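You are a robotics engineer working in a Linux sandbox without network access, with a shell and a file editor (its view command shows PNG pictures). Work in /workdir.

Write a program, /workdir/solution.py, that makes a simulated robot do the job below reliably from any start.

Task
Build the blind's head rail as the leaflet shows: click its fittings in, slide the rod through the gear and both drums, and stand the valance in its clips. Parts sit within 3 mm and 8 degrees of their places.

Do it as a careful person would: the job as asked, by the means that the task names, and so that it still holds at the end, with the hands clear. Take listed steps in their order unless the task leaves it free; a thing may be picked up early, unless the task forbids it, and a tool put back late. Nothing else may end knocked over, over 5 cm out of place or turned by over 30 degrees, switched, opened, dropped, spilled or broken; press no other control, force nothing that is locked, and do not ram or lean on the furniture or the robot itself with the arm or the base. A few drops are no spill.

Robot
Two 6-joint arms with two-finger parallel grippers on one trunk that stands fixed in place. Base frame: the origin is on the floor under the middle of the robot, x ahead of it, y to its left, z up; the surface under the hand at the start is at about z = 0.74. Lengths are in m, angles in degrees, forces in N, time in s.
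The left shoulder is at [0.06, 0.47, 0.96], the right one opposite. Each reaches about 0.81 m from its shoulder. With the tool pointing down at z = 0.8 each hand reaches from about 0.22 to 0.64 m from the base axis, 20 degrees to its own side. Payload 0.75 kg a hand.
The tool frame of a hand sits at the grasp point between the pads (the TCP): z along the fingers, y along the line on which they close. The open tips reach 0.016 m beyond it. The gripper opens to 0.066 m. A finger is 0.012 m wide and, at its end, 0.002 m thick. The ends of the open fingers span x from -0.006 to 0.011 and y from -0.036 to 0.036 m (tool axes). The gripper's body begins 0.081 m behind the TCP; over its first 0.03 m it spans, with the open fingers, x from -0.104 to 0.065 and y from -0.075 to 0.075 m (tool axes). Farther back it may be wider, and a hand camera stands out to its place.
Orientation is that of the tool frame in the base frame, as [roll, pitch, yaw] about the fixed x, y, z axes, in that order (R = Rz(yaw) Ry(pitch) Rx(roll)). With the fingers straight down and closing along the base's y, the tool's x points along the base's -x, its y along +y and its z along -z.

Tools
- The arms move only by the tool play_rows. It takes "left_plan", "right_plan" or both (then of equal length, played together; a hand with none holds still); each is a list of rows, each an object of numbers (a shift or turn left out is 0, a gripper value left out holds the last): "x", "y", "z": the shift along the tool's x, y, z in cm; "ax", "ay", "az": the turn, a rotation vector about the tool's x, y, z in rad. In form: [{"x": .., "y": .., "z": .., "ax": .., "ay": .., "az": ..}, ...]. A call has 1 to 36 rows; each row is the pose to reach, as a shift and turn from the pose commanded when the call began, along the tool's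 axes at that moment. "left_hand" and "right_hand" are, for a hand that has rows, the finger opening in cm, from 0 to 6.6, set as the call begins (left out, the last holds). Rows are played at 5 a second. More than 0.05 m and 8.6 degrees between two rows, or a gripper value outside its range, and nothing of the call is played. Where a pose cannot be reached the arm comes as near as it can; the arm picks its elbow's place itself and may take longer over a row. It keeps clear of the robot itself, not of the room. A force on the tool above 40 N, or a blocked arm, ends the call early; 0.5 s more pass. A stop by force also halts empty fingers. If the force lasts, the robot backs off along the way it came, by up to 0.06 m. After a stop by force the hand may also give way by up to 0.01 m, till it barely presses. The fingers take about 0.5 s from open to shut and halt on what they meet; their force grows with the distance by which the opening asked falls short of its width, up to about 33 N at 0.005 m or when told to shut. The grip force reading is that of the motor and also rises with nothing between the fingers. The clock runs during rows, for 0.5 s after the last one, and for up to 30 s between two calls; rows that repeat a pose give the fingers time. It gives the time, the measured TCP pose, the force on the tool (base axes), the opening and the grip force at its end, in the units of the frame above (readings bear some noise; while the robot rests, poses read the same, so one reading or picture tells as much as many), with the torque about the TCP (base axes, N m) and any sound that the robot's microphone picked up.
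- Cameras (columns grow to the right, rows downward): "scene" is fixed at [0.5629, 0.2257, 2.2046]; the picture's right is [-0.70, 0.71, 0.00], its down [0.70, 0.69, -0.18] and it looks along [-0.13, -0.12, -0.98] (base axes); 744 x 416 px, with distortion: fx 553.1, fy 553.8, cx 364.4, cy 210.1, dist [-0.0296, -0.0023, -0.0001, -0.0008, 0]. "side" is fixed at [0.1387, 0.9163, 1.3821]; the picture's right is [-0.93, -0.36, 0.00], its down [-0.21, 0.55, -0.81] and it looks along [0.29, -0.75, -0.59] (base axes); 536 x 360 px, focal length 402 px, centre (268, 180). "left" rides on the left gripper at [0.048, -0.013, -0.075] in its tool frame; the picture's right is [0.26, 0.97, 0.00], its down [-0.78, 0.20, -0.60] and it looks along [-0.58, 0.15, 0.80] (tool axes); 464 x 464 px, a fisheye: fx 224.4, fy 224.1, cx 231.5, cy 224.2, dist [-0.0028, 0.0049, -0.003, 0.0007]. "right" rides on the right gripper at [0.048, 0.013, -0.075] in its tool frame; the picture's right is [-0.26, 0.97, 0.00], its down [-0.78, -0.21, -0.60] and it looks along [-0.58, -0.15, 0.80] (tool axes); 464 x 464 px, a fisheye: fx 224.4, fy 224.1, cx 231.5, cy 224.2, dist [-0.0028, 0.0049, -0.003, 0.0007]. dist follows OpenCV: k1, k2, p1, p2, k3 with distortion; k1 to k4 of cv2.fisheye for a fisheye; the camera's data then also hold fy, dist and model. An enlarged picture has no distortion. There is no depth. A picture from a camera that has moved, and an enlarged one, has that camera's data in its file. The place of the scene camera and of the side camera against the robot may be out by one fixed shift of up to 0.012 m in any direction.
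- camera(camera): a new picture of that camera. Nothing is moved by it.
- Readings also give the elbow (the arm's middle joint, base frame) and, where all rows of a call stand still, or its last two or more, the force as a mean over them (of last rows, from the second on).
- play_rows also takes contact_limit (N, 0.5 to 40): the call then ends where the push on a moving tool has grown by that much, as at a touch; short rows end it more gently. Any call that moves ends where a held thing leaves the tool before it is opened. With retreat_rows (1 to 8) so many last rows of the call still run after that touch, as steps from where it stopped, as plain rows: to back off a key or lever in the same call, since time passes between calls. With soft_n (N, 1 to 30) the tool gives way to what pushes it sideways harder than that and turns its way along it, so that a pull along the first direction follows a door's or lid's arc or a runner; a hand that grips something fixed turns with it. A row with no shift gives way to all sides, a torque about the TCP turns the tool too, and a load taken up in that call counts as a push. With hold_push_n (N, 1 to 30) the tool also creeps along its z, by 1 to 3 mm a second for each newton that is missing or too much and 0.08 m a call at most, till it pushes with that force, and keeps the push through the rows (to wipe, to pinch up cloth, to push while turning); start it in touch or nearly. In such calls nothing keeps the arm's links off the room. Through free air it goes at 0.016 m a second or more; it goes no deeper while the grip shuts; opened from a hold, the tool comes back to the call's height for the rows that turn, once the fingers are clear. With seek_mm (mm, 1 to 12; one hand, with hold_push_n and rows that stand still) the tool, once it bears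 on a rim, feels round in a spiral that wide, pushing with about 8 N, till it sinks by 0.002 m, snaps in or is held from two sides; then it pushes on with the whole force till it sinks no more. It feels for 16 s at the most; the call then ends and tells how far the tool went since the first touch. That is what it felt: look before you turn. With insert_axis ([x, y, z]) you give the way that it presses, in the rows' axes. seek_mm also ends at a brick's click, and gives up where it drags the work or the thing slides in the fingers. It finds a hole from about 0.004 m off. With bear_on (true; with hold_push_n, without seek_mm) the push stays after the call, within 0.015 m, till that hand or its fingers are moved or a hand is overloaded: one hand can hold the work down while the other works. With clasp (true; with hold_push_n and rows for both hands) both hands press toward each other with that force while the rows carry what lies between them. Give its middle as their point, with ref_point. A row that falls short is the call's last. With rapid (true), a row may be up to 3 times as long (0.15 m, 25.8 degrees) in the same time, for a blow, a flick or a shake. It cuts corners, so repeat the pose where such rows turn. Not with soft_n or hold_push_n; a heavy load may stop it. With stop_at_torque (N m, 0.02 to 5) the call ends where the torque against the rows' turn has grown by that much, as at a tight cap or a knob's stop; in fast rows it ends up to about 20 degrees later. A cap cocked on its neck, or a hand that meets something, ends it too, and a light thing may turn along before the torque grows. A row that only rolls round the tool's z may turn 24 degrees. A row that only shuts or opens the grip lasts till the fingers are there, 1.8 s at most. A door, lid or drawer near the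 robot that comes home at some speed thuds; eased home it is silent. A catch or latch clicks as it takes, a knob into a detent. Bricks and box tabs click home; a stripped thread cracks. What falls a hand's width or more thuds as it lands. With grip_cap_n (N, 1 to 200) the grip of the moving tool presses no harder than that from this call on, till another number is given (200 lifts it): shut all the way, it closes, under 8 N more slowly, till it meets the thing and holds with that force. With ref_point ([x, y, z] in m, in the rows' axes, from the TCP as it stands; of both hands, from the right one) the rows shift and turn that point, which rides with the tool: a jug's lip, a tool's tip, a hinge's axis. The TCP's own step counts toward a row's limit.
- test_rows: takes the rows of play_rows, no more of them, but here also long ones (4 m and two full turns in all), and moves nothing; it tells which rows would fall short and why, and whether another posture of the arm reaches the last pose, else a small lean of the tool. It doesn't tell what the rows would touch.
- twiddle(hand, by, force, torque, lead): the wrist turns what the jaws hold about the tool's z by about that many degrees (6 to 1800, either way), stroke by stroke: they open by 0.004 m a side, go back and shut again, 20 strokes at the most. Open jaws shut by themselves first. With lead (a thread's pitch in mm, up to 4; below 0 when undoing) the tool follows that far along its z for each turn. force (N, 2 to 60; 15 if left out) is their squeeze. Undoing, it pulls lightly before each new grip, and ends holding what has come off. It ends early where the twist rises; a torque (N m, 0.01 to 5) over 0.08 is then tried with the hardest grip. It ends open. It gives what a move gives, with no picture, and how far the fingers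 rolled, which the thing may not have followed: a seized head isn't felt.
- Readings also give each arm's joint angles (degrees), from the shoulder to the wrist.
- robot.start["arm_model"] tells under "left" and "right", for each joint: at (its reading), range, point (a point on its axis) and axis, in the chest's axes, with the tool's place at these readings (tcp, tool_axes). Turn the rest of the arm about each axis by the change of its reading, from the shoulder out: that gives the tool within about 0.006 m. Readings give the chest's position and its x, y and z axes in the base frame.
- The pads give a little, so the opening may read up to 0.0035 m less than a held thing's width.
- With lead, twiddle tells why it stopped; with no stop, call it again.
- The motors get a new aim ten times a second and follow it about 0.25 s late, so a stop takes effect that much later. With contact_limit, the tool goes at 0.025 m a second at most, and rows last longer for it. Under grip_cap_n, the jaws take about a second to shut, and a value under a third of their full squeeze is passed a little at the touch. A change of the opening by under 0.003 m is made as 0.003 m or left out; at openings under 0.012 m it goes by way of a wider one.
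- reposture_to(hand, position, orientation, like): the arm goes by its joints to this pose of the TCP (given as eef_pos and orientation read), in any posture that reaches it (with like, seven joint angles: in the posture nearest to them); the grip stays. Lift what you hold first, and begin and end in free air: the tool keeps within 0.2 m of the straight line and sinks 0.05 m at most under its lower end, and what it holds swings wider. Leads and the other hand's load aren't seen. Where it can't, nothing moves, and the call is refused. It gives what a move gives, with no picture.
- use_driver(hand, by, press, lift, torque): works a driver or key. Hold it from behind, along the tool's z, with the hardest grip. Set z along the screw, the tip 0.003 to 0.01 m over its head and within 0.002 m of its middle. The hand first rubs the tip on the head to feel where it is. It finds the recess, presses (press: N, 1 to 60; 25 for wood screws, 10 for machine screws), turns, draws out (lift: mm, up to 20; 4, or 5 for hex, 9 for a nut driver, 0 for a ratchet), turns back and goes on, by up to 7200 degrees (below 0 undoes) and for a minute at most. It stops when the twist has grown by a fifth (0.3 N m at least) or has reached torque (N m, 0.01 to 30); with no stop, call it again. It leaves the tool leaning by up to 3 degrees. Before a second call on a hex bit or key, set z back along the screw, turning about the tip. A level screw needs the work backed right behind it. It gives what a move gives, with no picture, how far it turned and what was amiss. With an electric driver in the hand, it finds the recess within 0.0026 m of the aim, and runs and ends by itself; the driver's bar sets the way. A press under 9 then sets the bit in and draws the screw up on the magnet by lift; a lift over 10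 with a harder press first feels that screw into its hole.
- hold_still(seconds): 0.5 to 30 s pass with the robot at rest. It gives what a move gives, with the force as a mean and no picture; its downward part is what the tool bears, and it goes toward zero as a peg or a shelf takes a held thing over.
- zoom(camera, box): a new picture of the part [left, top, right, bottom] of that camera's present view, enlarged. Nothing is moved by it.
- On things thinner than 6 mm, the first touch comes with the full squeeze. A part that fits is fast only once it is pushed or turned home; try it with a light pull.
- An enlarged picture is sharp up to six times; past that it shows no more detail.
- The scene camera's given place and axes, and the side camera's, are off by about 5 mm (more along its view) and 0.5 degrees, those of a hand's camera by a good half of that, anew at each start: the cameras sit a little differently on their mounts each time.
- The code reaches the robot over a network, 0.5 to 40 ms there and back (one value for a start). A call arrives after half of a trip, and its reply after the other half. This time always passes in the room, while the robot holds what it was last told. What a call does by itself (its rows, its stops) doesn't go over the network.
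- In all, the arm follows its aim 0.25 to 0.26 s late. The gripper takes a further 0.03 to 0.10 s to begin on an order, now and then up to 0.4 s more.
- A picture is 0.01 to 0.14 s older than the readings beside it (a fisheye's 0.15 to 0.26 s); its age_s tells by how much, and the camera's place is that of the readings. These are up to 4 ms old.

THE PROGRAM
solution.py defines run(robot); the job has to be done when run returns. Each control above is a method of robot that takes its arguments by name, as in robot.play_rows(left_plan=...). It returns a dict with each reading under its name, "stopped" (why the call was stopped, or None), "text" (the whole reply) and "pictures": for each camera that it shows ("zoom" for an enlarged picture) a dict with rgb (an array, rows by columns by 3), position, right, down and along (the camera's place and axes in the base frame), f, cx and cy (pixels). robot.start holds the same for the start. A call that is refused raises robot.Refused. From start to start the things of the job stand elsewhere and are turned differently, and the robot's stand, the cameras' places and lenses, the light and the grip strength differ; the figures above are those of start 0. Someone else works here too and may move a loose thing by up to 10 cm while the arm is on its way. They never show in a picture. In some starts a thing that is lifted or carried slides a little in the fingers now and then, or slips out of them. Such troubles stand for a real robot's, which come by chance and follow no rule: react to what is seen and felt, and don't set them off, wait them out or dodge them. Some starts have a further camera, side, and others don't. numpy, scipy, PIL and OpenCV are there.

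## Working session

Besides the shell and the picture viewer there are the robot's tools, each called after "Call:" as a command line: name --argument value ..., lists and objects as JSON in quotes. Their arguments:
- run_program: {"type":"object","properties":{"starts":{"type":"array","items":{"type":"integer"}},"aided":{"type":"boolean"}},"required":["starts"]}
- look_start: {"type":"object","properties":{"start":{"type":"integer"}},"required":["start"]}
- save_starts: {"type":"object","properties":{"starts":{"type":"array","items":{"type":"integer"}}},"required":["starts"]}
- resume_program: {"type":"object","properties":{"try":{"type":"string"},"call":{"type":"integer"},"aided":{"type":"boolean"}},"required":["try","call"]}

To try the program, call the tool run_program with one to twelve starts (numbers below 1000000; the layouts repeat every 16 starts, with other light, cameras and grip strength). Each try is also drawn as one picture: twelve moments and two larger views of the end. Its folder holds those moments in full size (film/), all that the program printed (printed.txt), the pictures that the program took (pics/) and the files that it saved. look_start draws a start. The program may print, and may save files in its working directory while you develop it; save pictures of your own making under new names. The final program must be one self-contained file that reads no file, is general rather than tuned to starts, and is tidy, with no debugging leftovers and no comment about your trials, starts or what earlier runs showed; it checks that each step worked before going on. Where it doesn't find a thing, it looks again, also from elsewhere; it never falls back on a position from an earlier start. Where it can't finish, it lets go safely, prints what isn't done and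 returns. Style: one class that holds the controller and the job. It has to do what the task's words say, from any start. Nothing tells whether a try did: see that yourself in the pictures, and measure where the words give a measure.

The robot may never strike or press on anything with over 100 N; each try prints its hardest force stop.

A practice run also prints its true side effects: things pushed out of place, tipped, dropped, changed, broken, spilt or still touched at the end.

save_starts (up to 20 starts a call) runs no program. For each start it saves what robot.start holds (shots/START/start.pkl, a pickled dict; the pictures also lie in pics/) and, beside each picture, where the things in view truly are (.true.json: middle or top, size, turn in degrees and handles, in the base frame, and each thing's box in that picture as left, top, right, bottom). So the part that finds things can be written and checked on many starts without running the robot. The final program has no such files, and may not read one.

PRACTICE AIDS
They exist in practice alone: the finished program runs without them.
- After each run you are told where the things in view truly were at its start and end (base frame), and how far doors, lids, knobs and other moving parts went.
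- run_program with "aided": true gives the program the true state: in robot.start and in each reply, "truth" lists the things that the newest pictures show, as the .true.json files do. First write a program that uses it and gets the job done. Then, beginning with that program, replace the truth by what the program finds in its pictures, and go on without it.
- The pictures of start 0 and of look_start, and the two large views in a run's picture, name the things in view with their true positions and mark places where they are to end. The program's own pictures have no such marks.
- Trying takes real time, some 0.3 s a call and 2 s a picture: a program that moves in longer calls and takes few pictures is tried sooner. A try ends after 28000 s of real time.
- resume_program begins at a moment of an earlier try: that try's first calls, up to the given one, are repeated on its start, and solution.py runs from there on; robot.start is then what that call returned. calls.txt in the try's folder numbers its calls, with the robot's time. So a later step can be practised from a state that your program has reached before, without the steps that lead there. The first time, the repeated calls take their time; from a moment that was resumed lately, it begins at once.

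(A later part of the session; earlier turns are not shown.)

```bash
cd /workdir && cat src/o_see.py src/n_know.py src/m_class.py
```

```text
    # ------------------------------------------------------------ looking

    def snap(self, camera, box=None):
        if box is None:
            return self.read(self.robot.camera(camera=camera))['pictures'][camera]
        return self.read(self.robot.zoom(camera=camera, box=[int(side) for side in box]))['pictures']['zoom']

    def close_up(self, arm, middle):
        """An enlarged picture from the hand's camera around this point."""
        point, size = apply(inverse(self.place(arm.camera)), middle), np.array(arm.lens['rgb'].shape[1::-1])
        part = size * np.clip(0.12 / np.linalg.norm(point), 0.2, 0.5)
        corner = np.clip(project(arm.lens, point) - part / 2, 0, size - part)
        return self.snap(arm.name, (*corner, *(corner + part)))

    def look(self, arm, things, middle=None, more=3, least=0.3):
        """Measures these things, and some around them, with the hand's camera; enlarged if a middle is given."""
        picture = self.snap(arm.name) if middle is None else self.close_up(arm, middle)
        if not arm.held and arm.finger_views < 12:
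            arm.finger_views += 1
            self.measure(picture, arm.camera, self.fingers(arm))
        others = [thing for thing in self.things if thing not in things and not thing.lost and thing.kind is not LEAFLET]
        shown = np.array([self.in_view(picture, arm.camera, thing) for thing in others])
        together = things + [others[k] for k in np.argsort(-shown)[:more] if shown[k] > 80]
        for thing in things:
            behind = [other for other in together if other is not thing and other.kind.long and thing.parent in self.arms]
            self.notice_shift(self.without(picture, arm.camera, behind), arm.camera, thing)
        return self.measure(picture, arm.camera, together, least)[:len(things)] if together else []

    def without(self, picture, camera, things):
        """The picture with the edges of these things dulled, so that they aren't taken for another's."""
        fit, faint = self.fit(picture, camera, things) if things else None, prepare(picture)['faint'].copy()
        for frame, edges in zip(fit.frames, fit.samples) if fit else ():
            strokes = project(picture, apply(frame, edges.points[:, None] + edges.along[:, None] * [[-2 * MM], [2 * MM]]))
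            cv2.polylines(faint, list(np.rint(strokes).astype(np.int32)), False, 300, 3)
        return dict(picture, faint=faint)

    def notice_shift(self, picture, camera, thing):
        """Lets the thing's pose go if the picture shows it clearly better some way off: slid in the fingers, or pushed."""
        expected, before = self.fit(picture, camera, [thing]), self.covariance.copy()
        if expected is None or expected.amount[0] < 25:
            return
        spin = 0.2 / thing.kind.body.radius
        if thing.parent in self.arms:
            self.loosen(thing, (3, 0.2, 3, 0.5, 4 + spin / 2, 0.5), TIP[:3, 3])
        else:
            self.loosen(thing, (5, 5, 0, 0, 0, spin))
        moved = self.fit(picture, camera, [thing])
        if moved is not None and moved.found[0] > max(expected.found[0] + 0.08, 0.35) and moved.amount[0] > 0.7 * expected.amount[0]:
            self.learn(moved, [True])
        else:
            self.covariance = before

    def watch_end(self, valance):
        """Measures the valance lengthwise, which only a close look at an end shows. Tells whether it is there."""
        end = max(apply(self.place(valance), box((-0.225, 0.225), (0,), (0.03,))), key=lambda end: end[1])
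        arm = self.hover_over(end + 0.25 * (end - self.middle_of(valance)))
        along = np.zeros(len(self.covariance))
        along[valance.at:valance.at + 3] = 7 * MM * valance.frame[:3, 0]
        self.covariance += np.outer(along, along)
        return self.look(arm, [valance], end)[0]

    def calibrate(self, arm):
        """Looks at the work from several sides, which shows how far the arm is from its readings."""
        for along, reach, height, roll, pitch, spin in CALIBRATION_VIEWS:
            facing = self.viewpoint(arm, apply(self.place(self.rail), (along * arm.side, 0, 0)), reach, height)
            self.go_to(arm, facing @ turn(Y, pitch) @ turn(X, -roll) @ turn(Z, spin))
            self.look(arm, [], more=10)

    # ------------------------------------------------------------ searching

    @staticmethod
    def viewpoint(arm, point, reach=0.55, height=0.15):
        """The pose in which the hand looks down on this point past its fingers, or toward it if it is out of reach."""
        x, y, _ = point - arm.chain.shoulder
        return (pose((*arm.chain.shoulder[:2], TABLE + height)) @ turn(Z, math.atan2(y, x) / DEG)
                @ pose(np.clip(math.hypot(x, y) + 0.03, 0.25, reach) * X) @ DOWN)

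    def hover_over(self, point):
        """Brings the nearer hand's camera over this point, and gives that arm."""
        arm = self.arms[int(point[1] < 0)]
        self.go_to(arm, self.viewpoint(arm, point), None if arm.held else OPEN)
        return arm

    def scene_view(self, area):
        """The table from above, with this area of it taken in enlarged pictures."""
        whole = self.snap('scene')
        camera, size = camera_pose(whole), np.array(whole['rgb'].shape[1::-1])
        pixels = project(whole, apply(inverse(camera), box(np.arange(*area[:2], 0.01), np.arange(*area[2:], 0.01), (TABLE + 0.01,))))
        pixels, pictures = pixels[((pixels > 0) & (pixels < size)).all(1)], [whole]
        tile = size * min(GRAIN * whole['f'] / (camera[2, 3] - TABLE), 1)

        def corners(values, k):
            count = math.ceil((np.ptp(values) + 6) / (tile[k] - 6))
            return np.clip(np.linspace(values.min() - 3, values.max() + 3 - tile[k], count), 0, size[k] - tile[k])

        for top in corners(pixels[:, 1], 1) if len(pixels) else ():
            for left in corners(pixels[np.abs(pixels[:, 1] - top - tile[1] / 2) <= tile[1] / 2 + 4, 0], 0):
                pictures.append(self.snap('scene', (left, top, left + tile[0], top + tile[1])))
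        return overhead([(picture, camera_pose(picture)) for picture in pictures], WORK_AREA)

    def take_note(self, thing, seen, camera):
        """Takes over a sighting. Of the poses that look alike, the one nearest to the thing's last is meant.

        A rod or valance that shows in line with its slot in the rest is in that slot.
        """
        doubt = (2, 2, 3, 8, 8, 3) if seen.leaning else (2, 1, 0.1, 0.1, 0.1, 0.3) if seen.kind.long else (0.8, 0.8, 0.1, 0.1, 0.1, 2)
        twin = max(thing.kind.twins if thing.kind is PLATE else LEVEL,
                   key=lambda twin: np.trace((inverse(self.place(thing)) @ seen.frame @ twin)[:3, :3]))
        self.sighted(thing, camera, seen.frame @ twin, doubt)
        thing.lost, rest = False, self.thing_of(REST)
        for slot in (slot for kind, slot in ON_REST if kind is thing.kind and not rest.lost):
            ends = apply(inverse(slot) @ self.relative(thing, rest), box((-0.12, 0.12), (0,), (0,)))
            if np.abs(ends[:, 1]).max() < 0.008:
                self.restate(thing, rest, pose(ends[:, 0].mean() * X) @ slot, (4, 1.5, 0.3, 0.1, 0.2, 0.4))

    def refind(self, view, things, hidden):
        """Finds these things anew in the scene camera's view. Those that it doesn't show are left as they were."""
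        things, known = list(things), self.obstacles(things + hidden)
        sightings = find_things(view, self.place(self.scene), [thing.kind for thing in things], known)
        pairs = [(np.linalg.norm(self.middle_of(thing) - apply(seen.frame, seen.kind.body.centre)), seen, thing)
                 for seen in sightings for thing in things if thing.kind is seen.kind]
        while pairs:
            distance, seen, thing = min(pairs, key=lambda pair: pair[0])
            pairs = [pair for pair in pairs if pair[1] is not seen and pair[2] is not thing]
            if thing.lost or (0.008 < distance < 0.15 and seen.merit > 1.8):
                self.take_note(thing, seen, self.scene)

    def survey(self):
        """Takes both arms out of the way and finds all loose things with the scene camera, the large ones first."""
        for arm in self.arms:
            self.park(arm)
        view, rest = self.scene_view((0.17, 0.78, -0.42, 0.8)), self.thing_of(REST)
        first = rest.lost
        self.refind(view, [self.rail, self.thing_of(BOARD), rest], self.things)
        for kind, frame in ON_REST if first and not rest.lost else ():
            self.restate(self.thing_of(kind), rest, frame, (1.5, 1.5, 0.3, 0.1, 0.2, 0.4))
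            self.thing_of(kind).lost = False
        small = [thing for thing in self.things if thing.kind in FITTINGS and (thing.parent is None or thing.lost)]
        self.refind(view, [thing for thing in self.things if thing.lost and thing.kind in (LEAFLET, ROD, VALANCE)], small)
        self.refind(view, small, [])

    def inspect(self, thing, spot):
        """Looks closely for the thing around this spot, in whatever way it may lie. Tells whether it is there.

        A thing whose place is known, but hidden from the hand's camera, is left as it is.
        """
        arm = self.hover_over(spot)
        if not thing.lost and self.in_view(arm.lens, arm.camera, thing) < 60:
            return True
        thing.lost = True
        self.look(arm, [])
        camera, reach = self.place(arm.camera), 0.12 + thing.kind.body.radius
        view = overhead([(self.snap(arm.name), camera), (self.close_up(arm, spot), camera)],
                        (spot[0] - reach, spot[0] + reach, spot[1] - reach, spot[1] + reach))
        for seen in find_things(view, camera_pose(view), [thing.kind], self.screens(arm.camera)):
            self.take_note(thing, seen, arm.camera)
            thing.lost = not self.look(arm, [thing], self.middle_of(thing), least=0.38)[0]
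        return not thing.lost

    def search(self, thing):
        """Looks for the thing where it was last, then where the scene camera shows it, then all over the table.

        The scene camera is enough for a long thing, of which a hand's camera shows only a part.
        """
        last = self.middle_of(thing) * (1, 1, 0) + TABLE * Z
        if not thing.kind.long and self.inspect(thing, last):
            return
        self.survey()
        if not thing.lost and (thing.kind.long or self.inspect(thing, self.middle_of(thing))):
            return
        spots = box((0.3, 0.46, 0.62), np.arange(-0.3, 0.6, 0.175), (TABLE,))
        if not any(self.inspect(thing, spot) for spot in spots[np.argsort(np.linalg.norm(spots - last, axis=1))]):
            self.survey()
            if thing.lost:
                raise RuntimeError(f'the {thing.kind.name} is nowhere to be seen')

    # ------------------------------------------------------------ knowing where things are
    #
    # One Kalman filter holds the arms' joint errors, the cameras' places and the things' poses. Cameras and things
    # are nodes: each has a frame in its parent, which is the room (None), an arm's tool or another thing.

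    def grow(self, spreads):
        """Adds independent errors to the filter and gives the index of the first."""
        at = len(self.covariance)
        self.covariance = np.pad(self.covariance, (0, len(spreads)))
        self.covariance[at:, at:] = np.diag(np.square(spreads))
        return at

    def add_node(self, frame, parent, doubt, **more):
        self.nodes.append(Record(at=self.grow(doubt * DOUBT_UNITS), frame=frame, parent=parent, **more))
        return self.nodes[-1]

    def loosen(self, node, doubt, pivot=None):
        """Allows for an unseen movement of this size: mm and degrees, in the parent's axes, about the pivot."""
        span, spread = slice(node.at, node.at + 6), np.diag(doubt * DOUBT_UNITS)
        if pivot is not None:
            spread[:3] += cross_matrix(pivot - node.frame[:3, 3]) @ spread[3:]
        self.covariance[span, span] += spread @ spread.T

    def note_joints(self, arm, q):
        """Takes new joint readings. A joint that has moved has taken up its play anew."""
        kept = np.exp(-np.abs(q - arm.joints) / (3 * DEG))
        offsets, play, foot = np.split(arm.at + np.arange(15), [6, 12])
        arm.errors[6:12] *= kept
        self.covariance[play] *= kept[:, None]
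        self.covariance[:, play] *= kept
        self.covariance[play, play] += (1 - kept ** 2) * JOINT_PLAY ** 2
        self.covariance[offsets, offsets] += np.abs(q - arm.joints) * (0.03 * DEG) ** 2
        self.covariance[foot, foot] += np.abs(q - arm.joints)[:5].sum() * (0.2 * MM) ** 2
        arm.joints = q

    @staticmethod
    def footing(arm):
        """How the whole arm stands apart from where it is said to."""
        return nudge(pose(arm.chain.shoulder), arm.errors[12:]) @ pose(-arm.chain.shoulder)

    def tool_at(self, arm, q):
        """Where the tool truly is at these joint readings."""
        return self.footing(arm) @ forward(arm.chain, q + arm.errors[:6] + arm.errors[6:12])

    def joints_for(self, arm, tools):
        """The joint readings at which the tool truly has these poses."""
        return solve_joints(arm.chain, inverse(self.footing(arm)) @ tools) - arm.errors[:6] - arm.errors[6:12]

    def place(self, node):
        if node is None:
            return np.eye(4)
        if node in self.arms:
            return self.tool_at(node, node.joints)
        return self.place(node.parent) @ node.frame

    def rates(self, node, point):
        """How the filter's errors nudge a frame at this point that rides on the node."""
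        out = np.zeros((6, len(self.covariance)))
        while node is not None and node not in self.arms:
            if node.at is not None:
                parent = self.place(node.parent)
                out[:, node.at:node.at + 6] = np.kron(np.eye(2), parent[:3, :3])
                out[:3, node.at + 3:node.at + 6] = cross_matrix(apply(parent, node.frame[:3, 3]) - point) @ parent[:3, :3]
            node = node.parent
        if node is not None:
            out[:, node.at:node.at + 12] = np.tile(joint_rates(node.chain, node.joints + node.errors[:6], point), 2)
            out[:, node.at + 12:node.at + 18] = np.eye(6)
            out[:3, node.at + 15:node.at + 18] = cross_matrix(node.chain.shoulder - point)
        return out

    def relative_rates(self, node, other):
        """How the filter's errors nudge the node as seen from the other one."""
        point = self.place(node)[:3, 3]
        return np.kron(np.eye(2), self.place(other)[:3, :3].T) @ (self.rates(node, point) - self.rates(other, point))

    def relative(self, node, other):
        return inverse(self.place(other)) @ self.place(node)

    def thing_of(self, kind):
        return next(thing for thing in self.things if thing.kind is kind)

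    def middle_of(self, thing):
        return apply(self.place(thing), thing.kind.body.centre)

    def restate(self, thing, parent, frame, doubt, rates=None):
        """Gives the thing this pose in the parent; its errors are rates @ the filter's errors, plus the doubt."""
        span = slice(thing.at, thing.at + 6)
        rates = np.zeros((6, len(self.covariance))) if rates is None else rates
        thing.frame, thing.parent = frame, parent
        self.covariance[span] = rates @ self.covariance
        self.covariance[:, span] = self.covariance @ rates.T
        self.loosen(thing, doubt)

    def attach(self, thing, parent, doubt):
        """From now on the thing rides on this parent."""
        self.restate(thing, parent, self.relative(thing, parent), doubt, self.relative_rates(thing, parent))

    def sighted(self, thing, camera, frame, doubt):
        """The camera has shown the thing lying on the table in this pose, so the camera's errors are in it."""
        middle = apply(frame, thing.kind.body.centre)
        ray, keep = middle - self.place(camera)[:3, 3], np.diag([1.0, 1, 1, 0, 0, 1])
        keep[:3, 2] -= ray / ray[2]
        self.restate(thing, None, frame, doubt, keep @ self.rates(camera, middle))

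    def update(self, rates, information, pull):
        """Takes in a measurement of rates @ errors, given by its information and its pull."""
        spread = self.covariance @ rates.T
        gain = spread @ np.linalg.inv(np.eye(len(rates)) + information @ rates @ spread)
        step = gain @ pull
        self.covariance -= gain @ information @ spread.T
        self.covariance = (self.covariance + self.covariance.T) / 2
        for arm in self.arms:
            arm.errors += step[arm.at:arm.at + 18]
        for node in self.nodes:
            node.frame = nudge(node.frame, step[node.at:node.at + 6])

    # ------------------------------------------------------------ measuring in pictures

    def fingers(self, arm):
        return [Record(side=side, at=None, parent=arm, frame=pose(side * arm.width / 2 * Y), kind=Record(body=body))
                for side, body in zip((1, -1), FINGERS)]

    def screens(self, camera, but=()):
        """All that may hide a thing from this camera, as (body, pose in the room)."""
        found = [(thing.kind.body, self.place(thing)) for thing in self.things if thing not in but and not thing.lost]
        for arm in self.arms:
            if camera.parent is arm:
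                found.append((PALM, self.place(arm)))
                for finger, root in zip(self.fingers(arm), FINGER_ROOTS):
                    found += [(body, self.place(finger)) for body in (root, finger.kind.body)
                              if all(body is not thing.kind.body for thing in but)]
        return found + [(PLATFORM, np.eye(4))]

    def fit(self, picture, camera, things):
        """Fits these things together to the picture, within what the filter allows. Nothing is learnt yet."""
        back = inverse(self.place(camera))
        rates = np.vstack([self.relative_rates(thing, camera) for thing in things])
        floor = np.concatenate([np.repeat([0.12 * MM + 0.0006 * np.linalg.norm(self.relative(thing, camera)[:3, 3]),
                                           0.1 * MM / thing.kind.body.radius], 3) for thing in things]) ** 2
        sizes, axes = np.linalg.eigh(1.5 * rates @ self.covariance @ rates.T + np.diag(floor))
        items = [(thing.kind.body, back @ self.place(thing)) for thing in things]
        fit = fit_edges(picture, items + [(body, back @ frame) for body, frame in self.screens(camera, things)],
                        len(things), axes * np.sqrt(sizes))
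        if fit is not None:
            fit.rates, fit.floor = rates, floor
            fit.step = np.concatenate([gap(frame, item[1]) for frame, item in zip(fit.frames, items)])
        return fit

    def learn(self, fit, good):
        """Takes the fitted poses of the good things into the filter."""
        used = np.repeat(good, 6)
        information = fit.information * np.outer(used, used)
        soften = np.linalg.inv(np.eye(len(used)) + information * fit.floor)
        self.update(fit.rates, soften @ information, soften @ (fit.gradient * used + information @ fit.step))

    def in_view(self, picture, camera, thing):
        """How many pixels of this thing's edges the picture should show."""
        back = inverse(self.place(camera))
        items = [(thing.kind.body, self.place(thing))] + self.screens(camera, [thing])
        return 5 * edge_samples(picture, [(body, back @ frame) for body, frame in items], 0, 5.0, 400).weight.sum()

    def measure(self, picture, camera, things, least=0.3):
        """Measures these things together. Tells for each whether the picture shows it where it is expected.

        Less is asked of the rod, whose shiny sides fade into what is behind them.
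        """
        fit = self.fit(picture, camera, things)
        if fit is None:
            return np.zeros(len(things), bool)
        good = (fit.found > [least / 2 if thing.kind is ROD else least for thing in things]) & (fit.amount > 15)
        self.learn(fit, good)
        for thing, found in zip(things, fit.found):
            thing.found = found
        return good


# ---------------------------------------------------------------- the job

DOUBT_UNITS = np.repeat([MM, DEG], 3)
JOINT_PLAY = np.array([0.04, 0.04, 0.05, 0.08, 0.08, 0.1]) * DEG
ARM_DOUBT = np.concatenate([np.array([1.6, 0.8, 0.8, 3, 3, 3]) * DEG, JOINT_PLAY, (3, 3, 3, 0.3, 0.3, 0) * DOUBT_UNITS])
FEELERS = [(0, 0), (0, 0), (1, 0), (-1, 0), (0, 1), (0, -1)]        # where to aim, try after try, at a gap
# A view is: metres along the rail, reach, height, and the hand's roll, pitch and spin.
CALIBRATION_VIEWS = [(-0.2, 0.42, 0.24, 0, 0, 0), (0, 0.52, 0.19, -20, -15, -130), (-0.1, 0.36, 0.17, 20, -25, -40),
                     (-0.25, 0.5, 0.16, 15, 10, 60), (-0.05, 0.45, 0.18, -15, -20, 150)]


class HeadRailJob:
    """Drives both arms, keeps track of where everything is, and builds the head rail."""

    def __init__(self, robot):
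        self.robot, self.clicks, self.mishaps, self.target = robot, 0, [], DOWN
        self.covariance, self.nodes = np.zeros((0, 0)), []
        self.arms = [Record(name=name, side=side, at=self.grow(ARM_DOUBT), errors=np.zeros(18), joints=np.zeros(6),
                            chain=arm_chain(robot.start['arm_model'][name], robot.start['chest position']),
                            drag=FRICTION.copy(), opening=OPEN, held=None, gripped=0, parked=False, bearing=False,
                            finger_views=0, lens=robot.start['pictures'][name])
                     for name, side in (('left', 1), ('right', -1))]
        self.read(robot.start)
        for arm in self.arms:
            mount = inverse(arm.reading) @ camera_pose(robot.start['pictures'][arm.name])
            arm.camera = self.add_node(mount, arm, (3, 3, 3, 0.3, 0.3, 0.3))
        self.scene = self.add_node(pose(robot.start['pictures']['scene']['position'], np.array([-Y, -X, -Z]).T), None,
                                   (7, 7, 10, 0.5, 0.5, 0.5))
        self.things = [self.add_node(pose((0.35, 0.15, TABLE)), None, np.zeros(6), kind=kind, lost=True, step=None)
                       for kind in [RAIL, BOARD, REST, LEAFLET, ROD, VALANCE, *FITTINGS] for _ in range(kind.count)]
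        self.rail = self.thing_of(RAIL)

    # ------------------------------------------------------------ driving the arms

    def read(self, reply):
        """Takes in a reply's readings; the joint angles are sharpened by the finer reading of the tool's pose."""
        weight = np.array([1 / (0.05 * MM)] * 3 + [1 / (0.04 * DEG)] * 3)
        for arm in self.arms:
            if arm.name + '_eef_pos' in reply:
                axes = Rotation.from_euler('xyz', reply[arm.name + '_orientation'], degrees=True).as_matrix()
                arm.reading = pose(reply[arm.name + '_eef_pos'], axes)
                q = np.array(reply[arm.name + '_joint angles'])[USED_JOINTS] * arm.chain.signs * DEG
                rates = joint_rates(arm.chain, q, arm.reading[:3, 3]) * weight[:, None]
                miss = gap(arm.reading, forward(arm.chain, q)) * weight
                self.note_joints(arm, q + np.linalg.solve(rates.T @ rates + np.eye(6) * weight[3] ** 2, rates.T @ miss))
                arm.width = reply[arm.name + '_grip_width']
        heard = ' '.join(line for line in reply['text'].splitlines() if line.startswith('heard'))
        self.clicks += heard.count('snap') - heard.count('pop')
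        return reply

    def take_over(self, arm):
        """Sets the arm's aim to where it stands, so that the commanded pose is known again."""
        arm.aim = arm.joints - sag(arm.chain, arm.joints)
        arm.command, like = forward(arm.chain, arm.aim), np.zeros(7)
        like[USED_JOINTS] = arm.aim * arm.chain.signs / DEG
        angles = Rotation.from_matrix(arm.command[:3, :3]).as_euler('xyz', degrees=True)
        try:
            self.read(self.robot.reposture_to(hand=arm.name, position=arm.command[:3, 3].tolist(),
                                              orientation=angles.tolist(), like=like.tolist()))
        except self.robot.Refused:
            arm.aim, arm.command = arm.joints, arm.reading

    def play(self, arm, aims, opening=None):
        """Sends the motors through these joint aims. Raises RuntimeError if the robot stops on the way."""
        steps, aim, command = [], arm.aim, arm.command
        for goal in aims:
            goal = np.clip(goal, arm.chain.low + 0.3 * DEG, arm.chain.high - 0.3 * DEG)
            count = 1
            while True:
                between = [aim + (goal - aim) * (k + 1) / count for k in range(count)]
                frames = [forward(arm.chain, q) for q in between]
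                moves = np.array([gap(b, a) for a, b in zip([command] + frames, frames)])
                excess = max(np.linalg.norm(moves[:, :3], axis=1).max() / 0.04,
                             np.linalg.norm(moves[:, 3:], axis=1).max() / (8 * DEG),
                             np.abs(goal - aim).max() / count / (10 * DEG))
                if excess <= 1:
                    break
                count = math.ceil(count * excess)
            steps += zip(between, frames)
            aim, command = goal, frames[-1]
        if opening is not None:
            arm.opening = min(max(opening, 0.0), OPEN)
        while steps:
            rows, back = [], inverse(arm.command)
            while steps and len(rows) < 36:
                step = gap(back @ steps[0][1], np.eye(4))
                if np.linalg.norm(step[3:]) > 165 * DEG:
                    break
                rows.append(dict(zip(('x', 'y', 'z', 'ax', 'ay', 'az'), (step * (100, 100, 100, 1, 1, 1)).tolist())))
                arm.aim, arm.command = steps.pop(0)
            order = {arm.name + '_plan': rows}
            if opening is not None:
                order[arm.name + '_hand'], opening = float(100 * arm.opening), None
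            reply = self.read(self.robot.play_rows(**order))
            stopped = reply['stopped'] or ('out of reach' in reply['text'] and 'out of reach')
            if stopped:
                if 'left the tool' in stopped:
                    arm.gripped = math.inf
                self.take_over(arm)
                raise RuntimeError(f'the {arm.name} arm was stopped: {stopped}')

    def follow(self, arm, path, opening=None, rest=1):
        """Moves through these joint readings, with each aim set ahead by the joint's friction and sag."""
        aims, before, lead, arm.bearing = [], arm.joints, np.zeros(6), False
        for q in path:
            lead = np.clip(lead + 8 * (q - before), -FRICTION, arm.drag)
            aims.append(q + lead - sag(arm.chain, q))
            before = q
        self.play(arm, aims + aims[-1:] * rest + [aims[-1] - lead], opening)

    def trace(self, arm, tools, point=None, opening=None):
        """Moves the tool through these poses, with most care for one of its points.

        The big joints stick, so those that would hardly move are left at rest and the wrist makes up for them.
        """
        path, start = self.joints_for(arm, np.array(tools)), arm.joints
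        short = gap(self.tool_at(arm, np.clip(path[-1], arm.chain.low, arm.chain.high)) @ TIP, tools[-1] @ TIP)[:3]
        if np.linalg.norm(short) > 5 * MM and tools[-1][2, 3] < self.place(arm)[2, 3] - 5 * MM:
            raise RuntimeError(f'the {arm.name} arm does not reach down there')
        rates = joint_rates(arm.chain, path[-1], apply(tools[-1], TIP[:3, 3] if point is None else point))
        idle = (np.arange(6) < 3) & (np.abs(path - start).max(0) * np.linalg.norm(rates[:3], axis=0) < 2 * MM)
        rates *= np.array([1, 1, 0.4, 0.03, 0.03, 0.1])[:, None]
        path[:, ~idle] += (path - start)[:, idle] @ (np.linalg.pinv(rates[:, ~idle]) @ rates[:, idle]).T
        path[:, idle] = start[idle]
        self.follow(arm, path, opening)
        if path[-1, 1] - start[1] > 1.5 * DEG and abs(path[-1, 1] - arm.joints[1]) < 0.45 * DEG:
            arm.drag[1] = np.clip(arm.drag[1] + 0.5 * (path[-1, 1] - arm.joints[1]), 0.4 * DEG, DEG)

    def glide(self, arm, tool, step=12 * MM, point=None, opening=None):
        """Moves the tool straight to this pose, by this much in each row and gently at the end."""
        here = self.place(arm)
        way = gap(tool, here)
        count = math.ceil(max(np.linalg.norm(way[:3]) / step, np.linalg.norm(way[3:]) / (5 * DEG), 1))
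        self.trace(arm, [nudge(here, way * share) for share in (*(np.arange(1, count) / count), 1 - 0.3 / count, 1)], point, opening)

    def sink(self, arm, tool, step, point=None):
        """Lines the tool up over this pose, then lowers it plumb into it."""
        for _ in range(3):
            height = gap(self.place(arm), tool)[2]
            miss = self.joints_for(arm, pose(height * Z) @ tool) - arm.joints
            if np.abs(miss[[0, 2]] * (0.5, 0.4)).max() < 1.5 * MM and abs(miss[5]) < DEG:
                break
            self.trace(arm, [pose(height * Z) @ tool], point)
        heights = np.linspace(height, 0, math.ceil(abs(height) / step) + 1)
        self.trace(arm, [pose(up * Z) @ tool for up in heights], point)

    def set_fingers(self, arm, opening):
        self.play(arm, [arm.aim] * 3, opening)

    def bear_down(self, arm, force, point):
        """Builds up this downward force at a point, from where the arm stands. It stays till the arm is moved."""
        start = arm.joints - sag(arm.chain, arm.joints)
        torques = -force * joint_rates(arm.chain, arm.joints, point)[2]
        self.play(arm, [start + GIVE * torques * min(k / 5, 1) for k in range(1, 8)])
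        arm.bearing = True

    def ease(self, arm):
        self.follow(arm, [arm.joints], rest=0)
```

```bash
cd /workdir && cat src/p_plan.py src/q_moves.py src/y_run.py
```

```text
    # ------------------------------------------------------------ planning

    def obstacles(self, but=()):
        return [(thing.kind.body, self.place(thing)) for thing in self.things
                if thing not in but and not thing.lost] + [(PLATFORM, np.eye(4))]

    def posture_cost(self, arm, tools):
        """What it costs to bring the tool to these poses from above."""
        lean = np.arccos(np.clip(-tools[..., 2, 2], -1, 1)) / (45 * DEG)
        return (np.maximum(*(strain(arm.chain, self.joints_for(arm, shift(z=up) @ tools)) for up in (0, 70)))
                + 0.6 * lean ** 2 + np.where(np.abs(tools[..., 2, 1]) < 0.36, 8 * tools[..., 2, 1] ** 2, np.inf))

    def ill_luck(self, tools):
        """What it costs to bring the tool to poses like those in which something has gone wrong."""
        return sum(2.0 * (np.abs((tools - tool) @ TIP * (1, 1, 1, 30)).max((-1, -2)) < 0.2) for tool in self.mishaps)

    @staticmethod
    def opening_for(tool, width, obstacles, own, least):
        """The best opening with which to come down around a thing or to leave it, and what its tightness costs."""
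        shut, best = hand_room(tool, width, obstacles), (np.inf, width)
        for slack in (16 * MM, 10 * MM, 6 * MM, 3.5 * MM):
            opening = min(max(width + slack, 0.0125), OPEN)
            if shut > 0.3 * MM and slack >= least:
                room = min(shut, hand_room(tool, opening, obstacles))
                around = min(hand_room(shift(z=up) @ tool, opening, [own]) for up in (0, 8, 16))
                if min(room, around) > 0.3 * MM:
                    tight = (max(1 - room / (4 * MM), 0) ** 2 * 1.5 + max(1 - around / least, 0) ** 2)
                    best = min(best, (tight - slack, opening))
        return best

    def table_grid(self, step):
        """Points just above the table, as far as it is known from what stood on it."""
        edges = ConvexHull(self.table_marks[self.table_marks[:, 2] < TABLE + 0.01, :2]).equations
        grid = box(np.arange(*WORK_AREA[:2], step), np.arange(*WORK_AREA[2:], step), (TABLE + 0.003,))
        return grid[(grid[:, :2] @ edges[:, :2].T + edges[:, 2]).max(1) < -0.03]

    def free_spots(self, thing, most=24):
        """Places on the table where there is room to put this small thing down."""
        others, grid, spots = self.obstacles([thing]), self.table_grid(0.01), []
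        room = np.minimum(clearance(grid, others, 0.08), clearance(grid + 0.015 * Z, others, 0.08))
        room -= thing.kind.body.radius + 0.004
        while len(spots) < most and room.max() > 0:
            spots.append(grid[np.argmax(room - 0.01 * np.linalg.norm(grid - self.place(self.rail)[:3, 3], axis=1) - (room <= 0))])
            room[np.linalg.norm(grid - spots[-1], axis=1) < 0.05] = -1
        return np.array(spots).reshape(-1, 3) * (1, 1, 0) + TABLE * Z

    def stations(self, thing):
        """Poses in which the thing can wait for a new grip: one list for each of its rests, then those on the board's fin."""
        spots, board = self.free_spots(thing), self.thing_of(BOARD)
        lying = [[pose(spot) @ turn(Z, yaw) @ rest for spot in spots for yaw in range(0, 360, 20)]
                 for rest in thing.kind.rests[:thing.kind.steady]]
        hanging = [self.place(board) @ frame for frame in ON_FIN if thing.kind is CLIP and not board.lost]
        others = self.obstacles([thing, board])
        return [*lying, [frame for frame in hanging if clearance(apply(frame, thing.kind.body.corners), others).min() > 0.008]]

    def ways_to_hold(self, thing, rough):
        """The thing's tools, widths, costs and twists: of its proper grips, then of twisted ones or of the one it is in."""
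        ways = [thing.kind.grips]
        if thing.parent in self.arms:
            twist = np.cross(Y, thing.frame[:3, np.argmax(np.abs(thing.frame[1, :3]))])
            ways.append(Record(tools=[inverse(thing.frame)], widths=[thing.parent.gripped], costs=[0], twists=[twist]))
        elif rough:
            more = twisted(thing.kind.grips)
            near = np.isfinite([self.posture_cost(arm, self.place(thing) @ more.tools) for arm in self.arms]).any(0)
            ways.append(Record(**{key: values[near] for key, values in vars(more).items()}))
        return [np.concatenate([getattr(way, key) for way in ways]) for key in ('tools', 'widths', 'costs', 'twists')]

    def plan(self, thing, goals, detours=False, rough=False):
        """The first leg of the cheapest way to bring the thing into one of these poses, or None.

        With detours, a way may put the thing down a few times, to turn it over or to pass it to the other hand.
        A hold is an arm with a grip at a station, which is a pose of the thing; station 0 is where the thing is now.
        """
        kind, holder = thing.kind, thing.parent if thing.parent in self.arms else None
        tools, widths, costs, twists = self.ways_to_hold(thing, rough)
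        square = np.linalg.norm(twists, axis=1) < (20 if kind.long else 7.5) * DEG
        groups = [[self.place(thing)], goals, *(self.stations(thing) if detours else [[]])]
        stations, holds, first = np.array([frame for frames in groups for frame in frames]), [], 0
        for frames in filter(len, groups):
            room = np.array([[hand_room(frames[0] @ tool, width, [], care) for care in (1, 2.5)] for tool, width in zip(tools, widths)])
            room[-1] += bool(holder) * DROP
            usable = np.flatnonzero((room[:, 0] > MM) & (square | (frames is not goals and frames is not groups[-1])))
            extra = costs / 2 + np.maximum(-room[:, 1], 0) / (4 * MM) + 0.5 * (frames is groups[-1])
            poses = np.array(frames)[:, None] @ tools[usable]
            for side, arm in enumerate(self.arms):
                cost = self.posture_cost(arm, poses) + self.ill_luck(poses) + extra[usable]
                at, grip = np.nonzero(np.isfinite(cost))
                holds.append(np.array([first + at, 2 * usable[grip] + side, cost[at, grip]]))
            first += len(frames)
        holds = np.hstack(holds)
        if holder:
            holds = np.column_stack([(0, 2 * len(tools) - 2 + self.arms.index(holder), 0), holds[:, holds[0] > 0]])
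        at, grip, cost = holds[0].astype(int), holds[1].astype(int), holds[2]
        final, hangs = (at > 0) & (at <= len(goals)), at >= len(stations) - len(groups[-1])
        obstacles, openings = self.obstacles([thing]), {0: None} if holder else {}

        def examine(k):
            frame, way = stations[at[k]], grip[k] // 2
            if holder and way == len(tools) - 1 and frame[2, 3] < TABLE + 0.06:
                frame = pose(np.clip(1.5 * MM - hand_room(frame @ tools[way], widths[way], []), 0, DROP) * Z) @ frame
            tight, openings[k] = self.opening_for(frame @ tools[way], widths[way], obstacles, (kind.body, frame),
                                                  (3 if final[k] else 5) * MM)
            cost[k] += tight

        def cheapest(values, keys):
            return np.flatnonzero(keys)[np.argmin(values[keys])]

        for k in np.flatnonzero(at <= len(goals))[bool(holder):] if detours else ():
            examine(k)
        for _ in range(2000):
            taken, legs = np.where(at == 0, cost, np.inf), []
            for _ in range(4 if detours else 1):
                by_grip, by_station = np.full(2 * len(tools), np.inf), np.full(len(stations), np.inf)
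                np.minimum.at(by_grip, grip, taken)
                put = by_grip[grip] + cost
                legs.append((taken, put))
                np.minimum.at(by_station, at, np.where(at > len(goals), put, np.inf))
                taken = by_station[at] + cost + 1.5
            totals = [put[final].min(initial=np.inf) for _, put in legs]
            if not np.isfinite(min(totals)):
                return None
            way, ends = [], final
            for taken, put in legs[np.argmin(totals)::-1]:
                way.insert(0, cheapest(put, ends))
                way.insert(0, cheapest(taken, grip == grip[way[0]]))
                ends = at == at[way[0]]
            fresh = [k for k in way if k not in openings]
            if not fresh:
                (pick, put), used = way[:2], grip[way[0]] // 2
                return Record(arm=self.arms[grip[pick] % 2], grip=tools[used], width=widths[used], twist=twists[used],
                              opening=openings[pick], frame=stations[at[put]], release=openings[put], final=final[put],
                              hangs=hangs[put], cost=min(totals), legs=len(way) // 2,
                              sweep=np.vstack([hand_points(stations[at[k]] @ tools[grip[k] // 2], openings[k] or 0) for k in way]))
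            for k in set(fresh):
                examine(k)
        return None

    def next_leg(self, thing, goals):
        direct = self.plan(thing, goals)
        if direct and direct.cost < 2.5:
            return direct
        return self.plan(thing, goals, True) or (None if thing.parent in self.arms else self.plan(thing, goals, True, True))

    def in_the_way(self, thing, goals):
        """The loose things that keep this one from its goals, and the points that the hand would sweep without them."""
        loose = [other for other in self.things if other.kind in (*FITTINGS, VALANCE) and other.step is None
                 and other is not thing and not other.lost]
        for other in loose:
            other.lost = True
        leg = self.next_leg(thing, goals)
        for other in loose:
            other.lost = False
        if leg is None:
            return [], None
        rooms = [clearance(leg.sweep, [(other.kind.body, self.place(other))], 0.03).min() for other in loose]
        return [loose[k] for k in np.argsort(rooms) if rooms[k] < 0.025], leg.sweep

    def places_aside(self, thing, sweep):
        """Poses on the table in which this loose thing is out of the hand's sweep."""
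        if thing.kind is VALANCE:
            return self.standing_places(thing)
        rest = max(thing.kind.rests[:thing.kind.steady], key=lambda rest: rest[2, :3] @ self.place(thing)[2, :3])
        return [pose(spot) @ turn(Z, yaw) @ rest for spot in self.free_spots(thing, 60) for yaw in range(0, 360, 20)
                if np.linalg.norm((sweep - spot)[:, :2], axis=1).min() > 0.05]

    def rail_move(self):
        """A short way along the table that brings the rail's seats better within reach, or None if none is needed."""
        rail, others = self.place(self.rail), self.obstacles([self.rail])
        seats = apply(rail, [step.seat[:3, 3] for step in STEPS if step.kind in (GEAR, LOCK, CRADLE)])
        outline = apply(rail, box(np.linspace(-0.222, 0.222, 75), (-0.028, -0.014, 0, 0.014, 0.028), (0.004,)))

        def stretch(move):
            reach = np.min([np.linalg.norm((seats + move - arm.chain.shoulder)[:, :2], axis=1) for arm in self.arms], axis=0)
            return np.linalg.norm(np.maximum(reach - 0.6, 0)) + 0.1 * np.linalg.norm(move)

        def rooms(move):
            return np.array([clearance(outline + move, [other], 0.022).min() for other in others])

        here = np.zeros(3)
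        for move in sorted(box(np.arange(-0.04, 0.001, 0.004), np.arange(-0.04, 0.041, 0.004), (0,)), key=stretch):
            if stretch(move) < stretch(here) - 0.012 and np.linalg.norm(move) <= 0.04 and (rooms(move) > rooms(here) - MM).all():
                return move
        return None

    def standing_places(self, valance):
        """Poses in which the valance stands free on the table, as far from other things as can be."""
        others, grid = self.obstacles([valance]), self.table_grid(0.02)
        line = box(np.linspace(-0.225, 0.225, 31), (0,), (0.003, 0.03, 0.05))
        frames = [pose((x, y, TABLE)) @ turn(Z, yaw) for x, y, _ in grid for yaw in range(0, 180, 15)]
        frames = [frame for frame in frames if np.isfinite(self.posture_cost(self.arms[0], frame @ shift(z=45) @ DOWN))]
        rooms = [clearance(apply(frame, line), others, 0.07).min() for frame in frames]
        return [frames[k] for k in np.argsort(rooms)[::-1][:40] if rooms[k] > max(max(rooms) - 0.015, 0.015)]

    # ------------------------------------------------------------ moving about

    def other(self, arm):
        return self.arms[arm.side > 0]

    def moving_points(self, arm, tool):
        """Points on the hand and on what it holds, with the tool in this pose."""
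        points = hand_points(tool, arm.width)
        if arm.held:
            body = arm.held.kind.body
            points = np.vstack([points, apply(tool @ arm.held.frame, np.vstack([body.corners, body.points[::12]]))])
        return points

    def raised(self, arm, tool):
        """This pose of the tool, lifted to the cruising height."""
        return pose(max(CRUISE - self.moving_points(arm, tool)[:, 2].min(), 0) * Z) @ tool

    def travel(self, arm, goal, opening=None):
        """Swings the arm to these joint readings, with the shoulder lifted wherever the way would be too low."""
        if arm.bearing or self.moving_points(arm, self.place(arm))[:, 2].min() < CRUISE - 0.012:
            self.rise(arm)
        way, obstacles = goal - arm.joints, self.obstacles([arm.held])
        count = math.ceil(np.abs(way / (np.array([3.2, 3.2, 4, 6, 6, 6.5]) * DEG)).max()) + 2
        shares = np.cumsum(np.minimum(np.minimum(np.arange(count), np.arange(count)[::-1]) + 1, 3))
        path, lifts = arm.joints + way * (shares / shares[-1])[:, None], np.zeros(count)

        def spare(q):
            points = self.moving_points(arm, self.tool_at(arm, q))
            return min(points[:, 2].min() - CRUISE + 0.005, clearance(points, obstacles, 0.03).min() - 0.02)

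        least = min(spare(arm.joints), spare(goal), 0) - MM
        for k, q in enumerate(path[:-1]):
            while lifts[k] < 40 * DEG and spare(q - lifts[k] * np.eye(6)[1]) < least:
                lifts[k] += DEG
        path[:-1, 1] -= np.maximum(lifts - 1.5 * DEG * np.abs(np.arange(count) - np.arange(count)[:, None]), 0).max(1)[:-1]
        arm.parked = False
        self.follow(arm, path, opening, rest=2)

    def park(self, arm):
        if not arm.parked:
            self.travel(arm, np.array([75 * arm.side, -30, 115, 0, 95, 0]) * DEG, None if arm.held else OPEN)
            arm.parked = True

    def go_to(self, arm, tool, opening=None, alone=True):
        """Brings the tool over this pose, at least at the cruising height; if alone, with the other arm out of the way."""
        self.target = tool
        if alone:
            self.park(self.other(arm))
        self.travel(arm, self.joints_for(arm, self.raised(arm, tool)), opening)

    # ------------------------------------------------------------ picking up and putting down

    def rise(self, arm):
        self.glide(arm, self.raised(arm, self.place(arm)), 9 * MM)

    @staticmethod
    def holds(arm):
        return arm.width > max(0.4 * arm.gripped, MM)

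    def take_hold(self, arm, thing, tool, width, twist=0 * Z):
        """Comes down around the thing to this pose and shuts the fingers. The thing then rides on the tool."""
        over = apply(self.place(thing), thing.kind.body.corners)[:, 2].max() - hand_points(tool, arm.opening)[:, 2].min()
        self.glide(arm, pose((over + 0.004) * Z) @ tool)
        self.sink(arm, tool, 7 * MM)
        if np.linalg.norm(gap(tool @ TIP, self.place(arm) @ TIP)[:3]) > 1.5 * MM:
            self.glide(arm, tool)
        opening, askew = arm.opening, np.linalg.norm(twist)
        self.set_fingers(arm, 0)
        if not (width - 0.012 * askew) * math.cos(askew) - 4.5 * MM < arm.width < width + 2 * MM + 0.012 * askew:
            self.set_fingers(arm, opening)
            thing.lost = True
            raise RuntimeError(f'the fingers missed the {thing.kind.name}')
        arm.held, arm.gripped = thing, arm.width
        arm.way_back = Record(arm=arm, frame=self.place(thing), release=opening, tool=tool)
        settled = gap(inverse(self.place(arm) @ TIP) @ tool @ TIP, np.eye(4)) * (1, 0, 1, 0, 1, 0) + (0, 0, 0, *(0.7 * twist))
        self.restate(thing, arm, nudge(TIP, settled) @ inverse(tool @ TIP) @ self.place(thing), (0, 0, 0, *(0.4 * twist / DEG)))
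        self.loosen(thing, (0.8, 0.3, 0.8, 1, 0.5, 0.4) if thing.kind.long else (1.2, 0.3, 1.2, 1, 4, 1), TIP[:3, 3])

    def grasp(self, thing, leg):
        self.go_to(leg.arm, self.place(thing) @ leg.grip, leg.opening)
        if not self.look(leg.arm, [thing], None if thing.kind.long else self.middle_of(thing))[0]:
            thing.lost = True
            raise RuntimeError(f'the {thing.kind.name} is not where it was')
        self.take_hold(leg.arm, thing, self.place(thing) @ leg.grip, leg.width, leg.twist)

    def check_hold(self, arm):
        if not self.holds(arm):
            raise RuntimeError(f'the {arm.held.kind.name} has slipped from the fingers')

    def pick(self, thing, leg):
        self.grasp(thing, leg)
        self.rise(leg.arm)
        self.check_hold(leg.arm)
        self.look(leg.arm, [thing], None if thing.kind.long else apply(self.place(leg.arm), TIP[:3, 3]), 0)

    def let_go(self, arm, opening):
        self.set_fingers(arm, opening)
        arm.held = None

    def put_down(self, thing, leg):
        arm = leg.arm
        self.go_to(arm, leg.frame @ inverse(thing.frame))
        self.check_hold(arm)
        self.look(arm, [thing], apply(self.place(arm), TIP[:3, 3]))
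        tool = leg.frame @ inverse(thing.frame)
        self.glide(arm, shift(z=25 if thing.kind.long else 8) @ tool)
        self.sink(arm, pose(max(-hand_room(tool, arm.width, []), -1.5 * MM) * Z) @ tool, 4 * MM)
        self.let_go(arm, leg.release)
        self.sighted(thing, arm.camera, leg.frame, (1.5, 1.5, 0.1, 0.1, 0.1, 0.1 / thing.kind.body.radius))
        self.rise(arm)

    def recover(self):
        """After a trouble: lifts the hands, notes what has left them, and puts back what they still hold."""
        for arm in self.arms:
            if arm.held and not self.holds(arm):
                self.attach(arm.held, None, np.zeros(6))
                arm.held.lost, arm.held = True, None
            self.rise(arm)
        for arm in self.arms:
            if arm.held:
                thing, leg = arm.held, arm.way_back
                askew = np.isinf(self.posture_cost(arm, leg.frame @ inverse(thing.frame)))
                if askew:
                    lowest = apply(leg.tool @ thing.frame, thing.kind.body.corners)[:, 2].min()
                    leg.frame = pose(max(TABLE - lowest, 0) * Z) @ leg.tool @ thing.frame
                self.put_down(thing, leg)
                thing.lost = askew

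    # ------------------------------------------------------------ the whole job

    def shift_rail(self):
        """Slides the empty rail a little way along the table, if its seats are at the edge of the arms' reach."""
        move, start = self.rail_move(), self.place(self.rail)
        leg = None if move is None else self.plan(self.rail, [pose(move) @ start])
        if leg:
            self.grasp(self.rail, leg)
            try:
                self.glide(leg.arm, pose(move) @ self.place(leg.arm), 4 * MM)
            finally:
                self.let_go(leg.arm, leg.release)
                self.sighted(self.rail, leg.arm.camera, pose(move) @ start, (3, 3, 0.1, 0.1, 0.1, 1.5))
                self.rise(leg.arm)
            self.look(leg.arm, [self.rail])

    def prepare(self):
        for arm in self.arms:
            self.take_over(arm)
        self.survey()
        if self.rail.lost:
            self.search(self.rail)
        self.table_marks = np.vstack([apply(frame, body.corners) for body, frame in self.obstacles()[:-1]])
        for arm in self.arms:
            self.calibrate(arm)
        self.shift_rail()

    def carry_out(self, step):
        """Does one step of the leaflet. After a trouble it tidies up, looks at the table afresh and tries again."""
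        self.mishaps = []
        for tries in range(12):
            try:
                if tries:
                    self.recover()
                    if not any(thing.lost for thing in self.things if thing.kind is step.kind):
                        self.survey()
                    if self.rail.lost:
                        self.search(self.rail)
                return self.fit_rod(step) if step.kind is ROD else self.fit_part(step)
            except (RuntimeError, self.robot.Refused) as trouble:
                print(f'While fitting {step.name}: {trouble}.')
                self.mishaps.append(self.target)
        raise RuntimeError(f'{step.name} could not be fitted')

    def run(self):
        try:
            self.prepare()
            for step in STEPS:
                self.carry_out(step)
        except Exception as trouble:
            print(f'Giving up: {trouble}.')
        try:
            self.recover()
            for arm in self.arms:
                self.park(arm)
        except Exception as trouble:
            print(f'The hands could not be cleared: {trouble}.')
        undone = [step.name for step in STEPS if not any(thing.step is step for thing in self.things)]
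        print(f'Not done: {", ".join(undone)}.' if undone else 'The head rail is built.')


def run(robot):
    HeadRailJob(robot).run()
```

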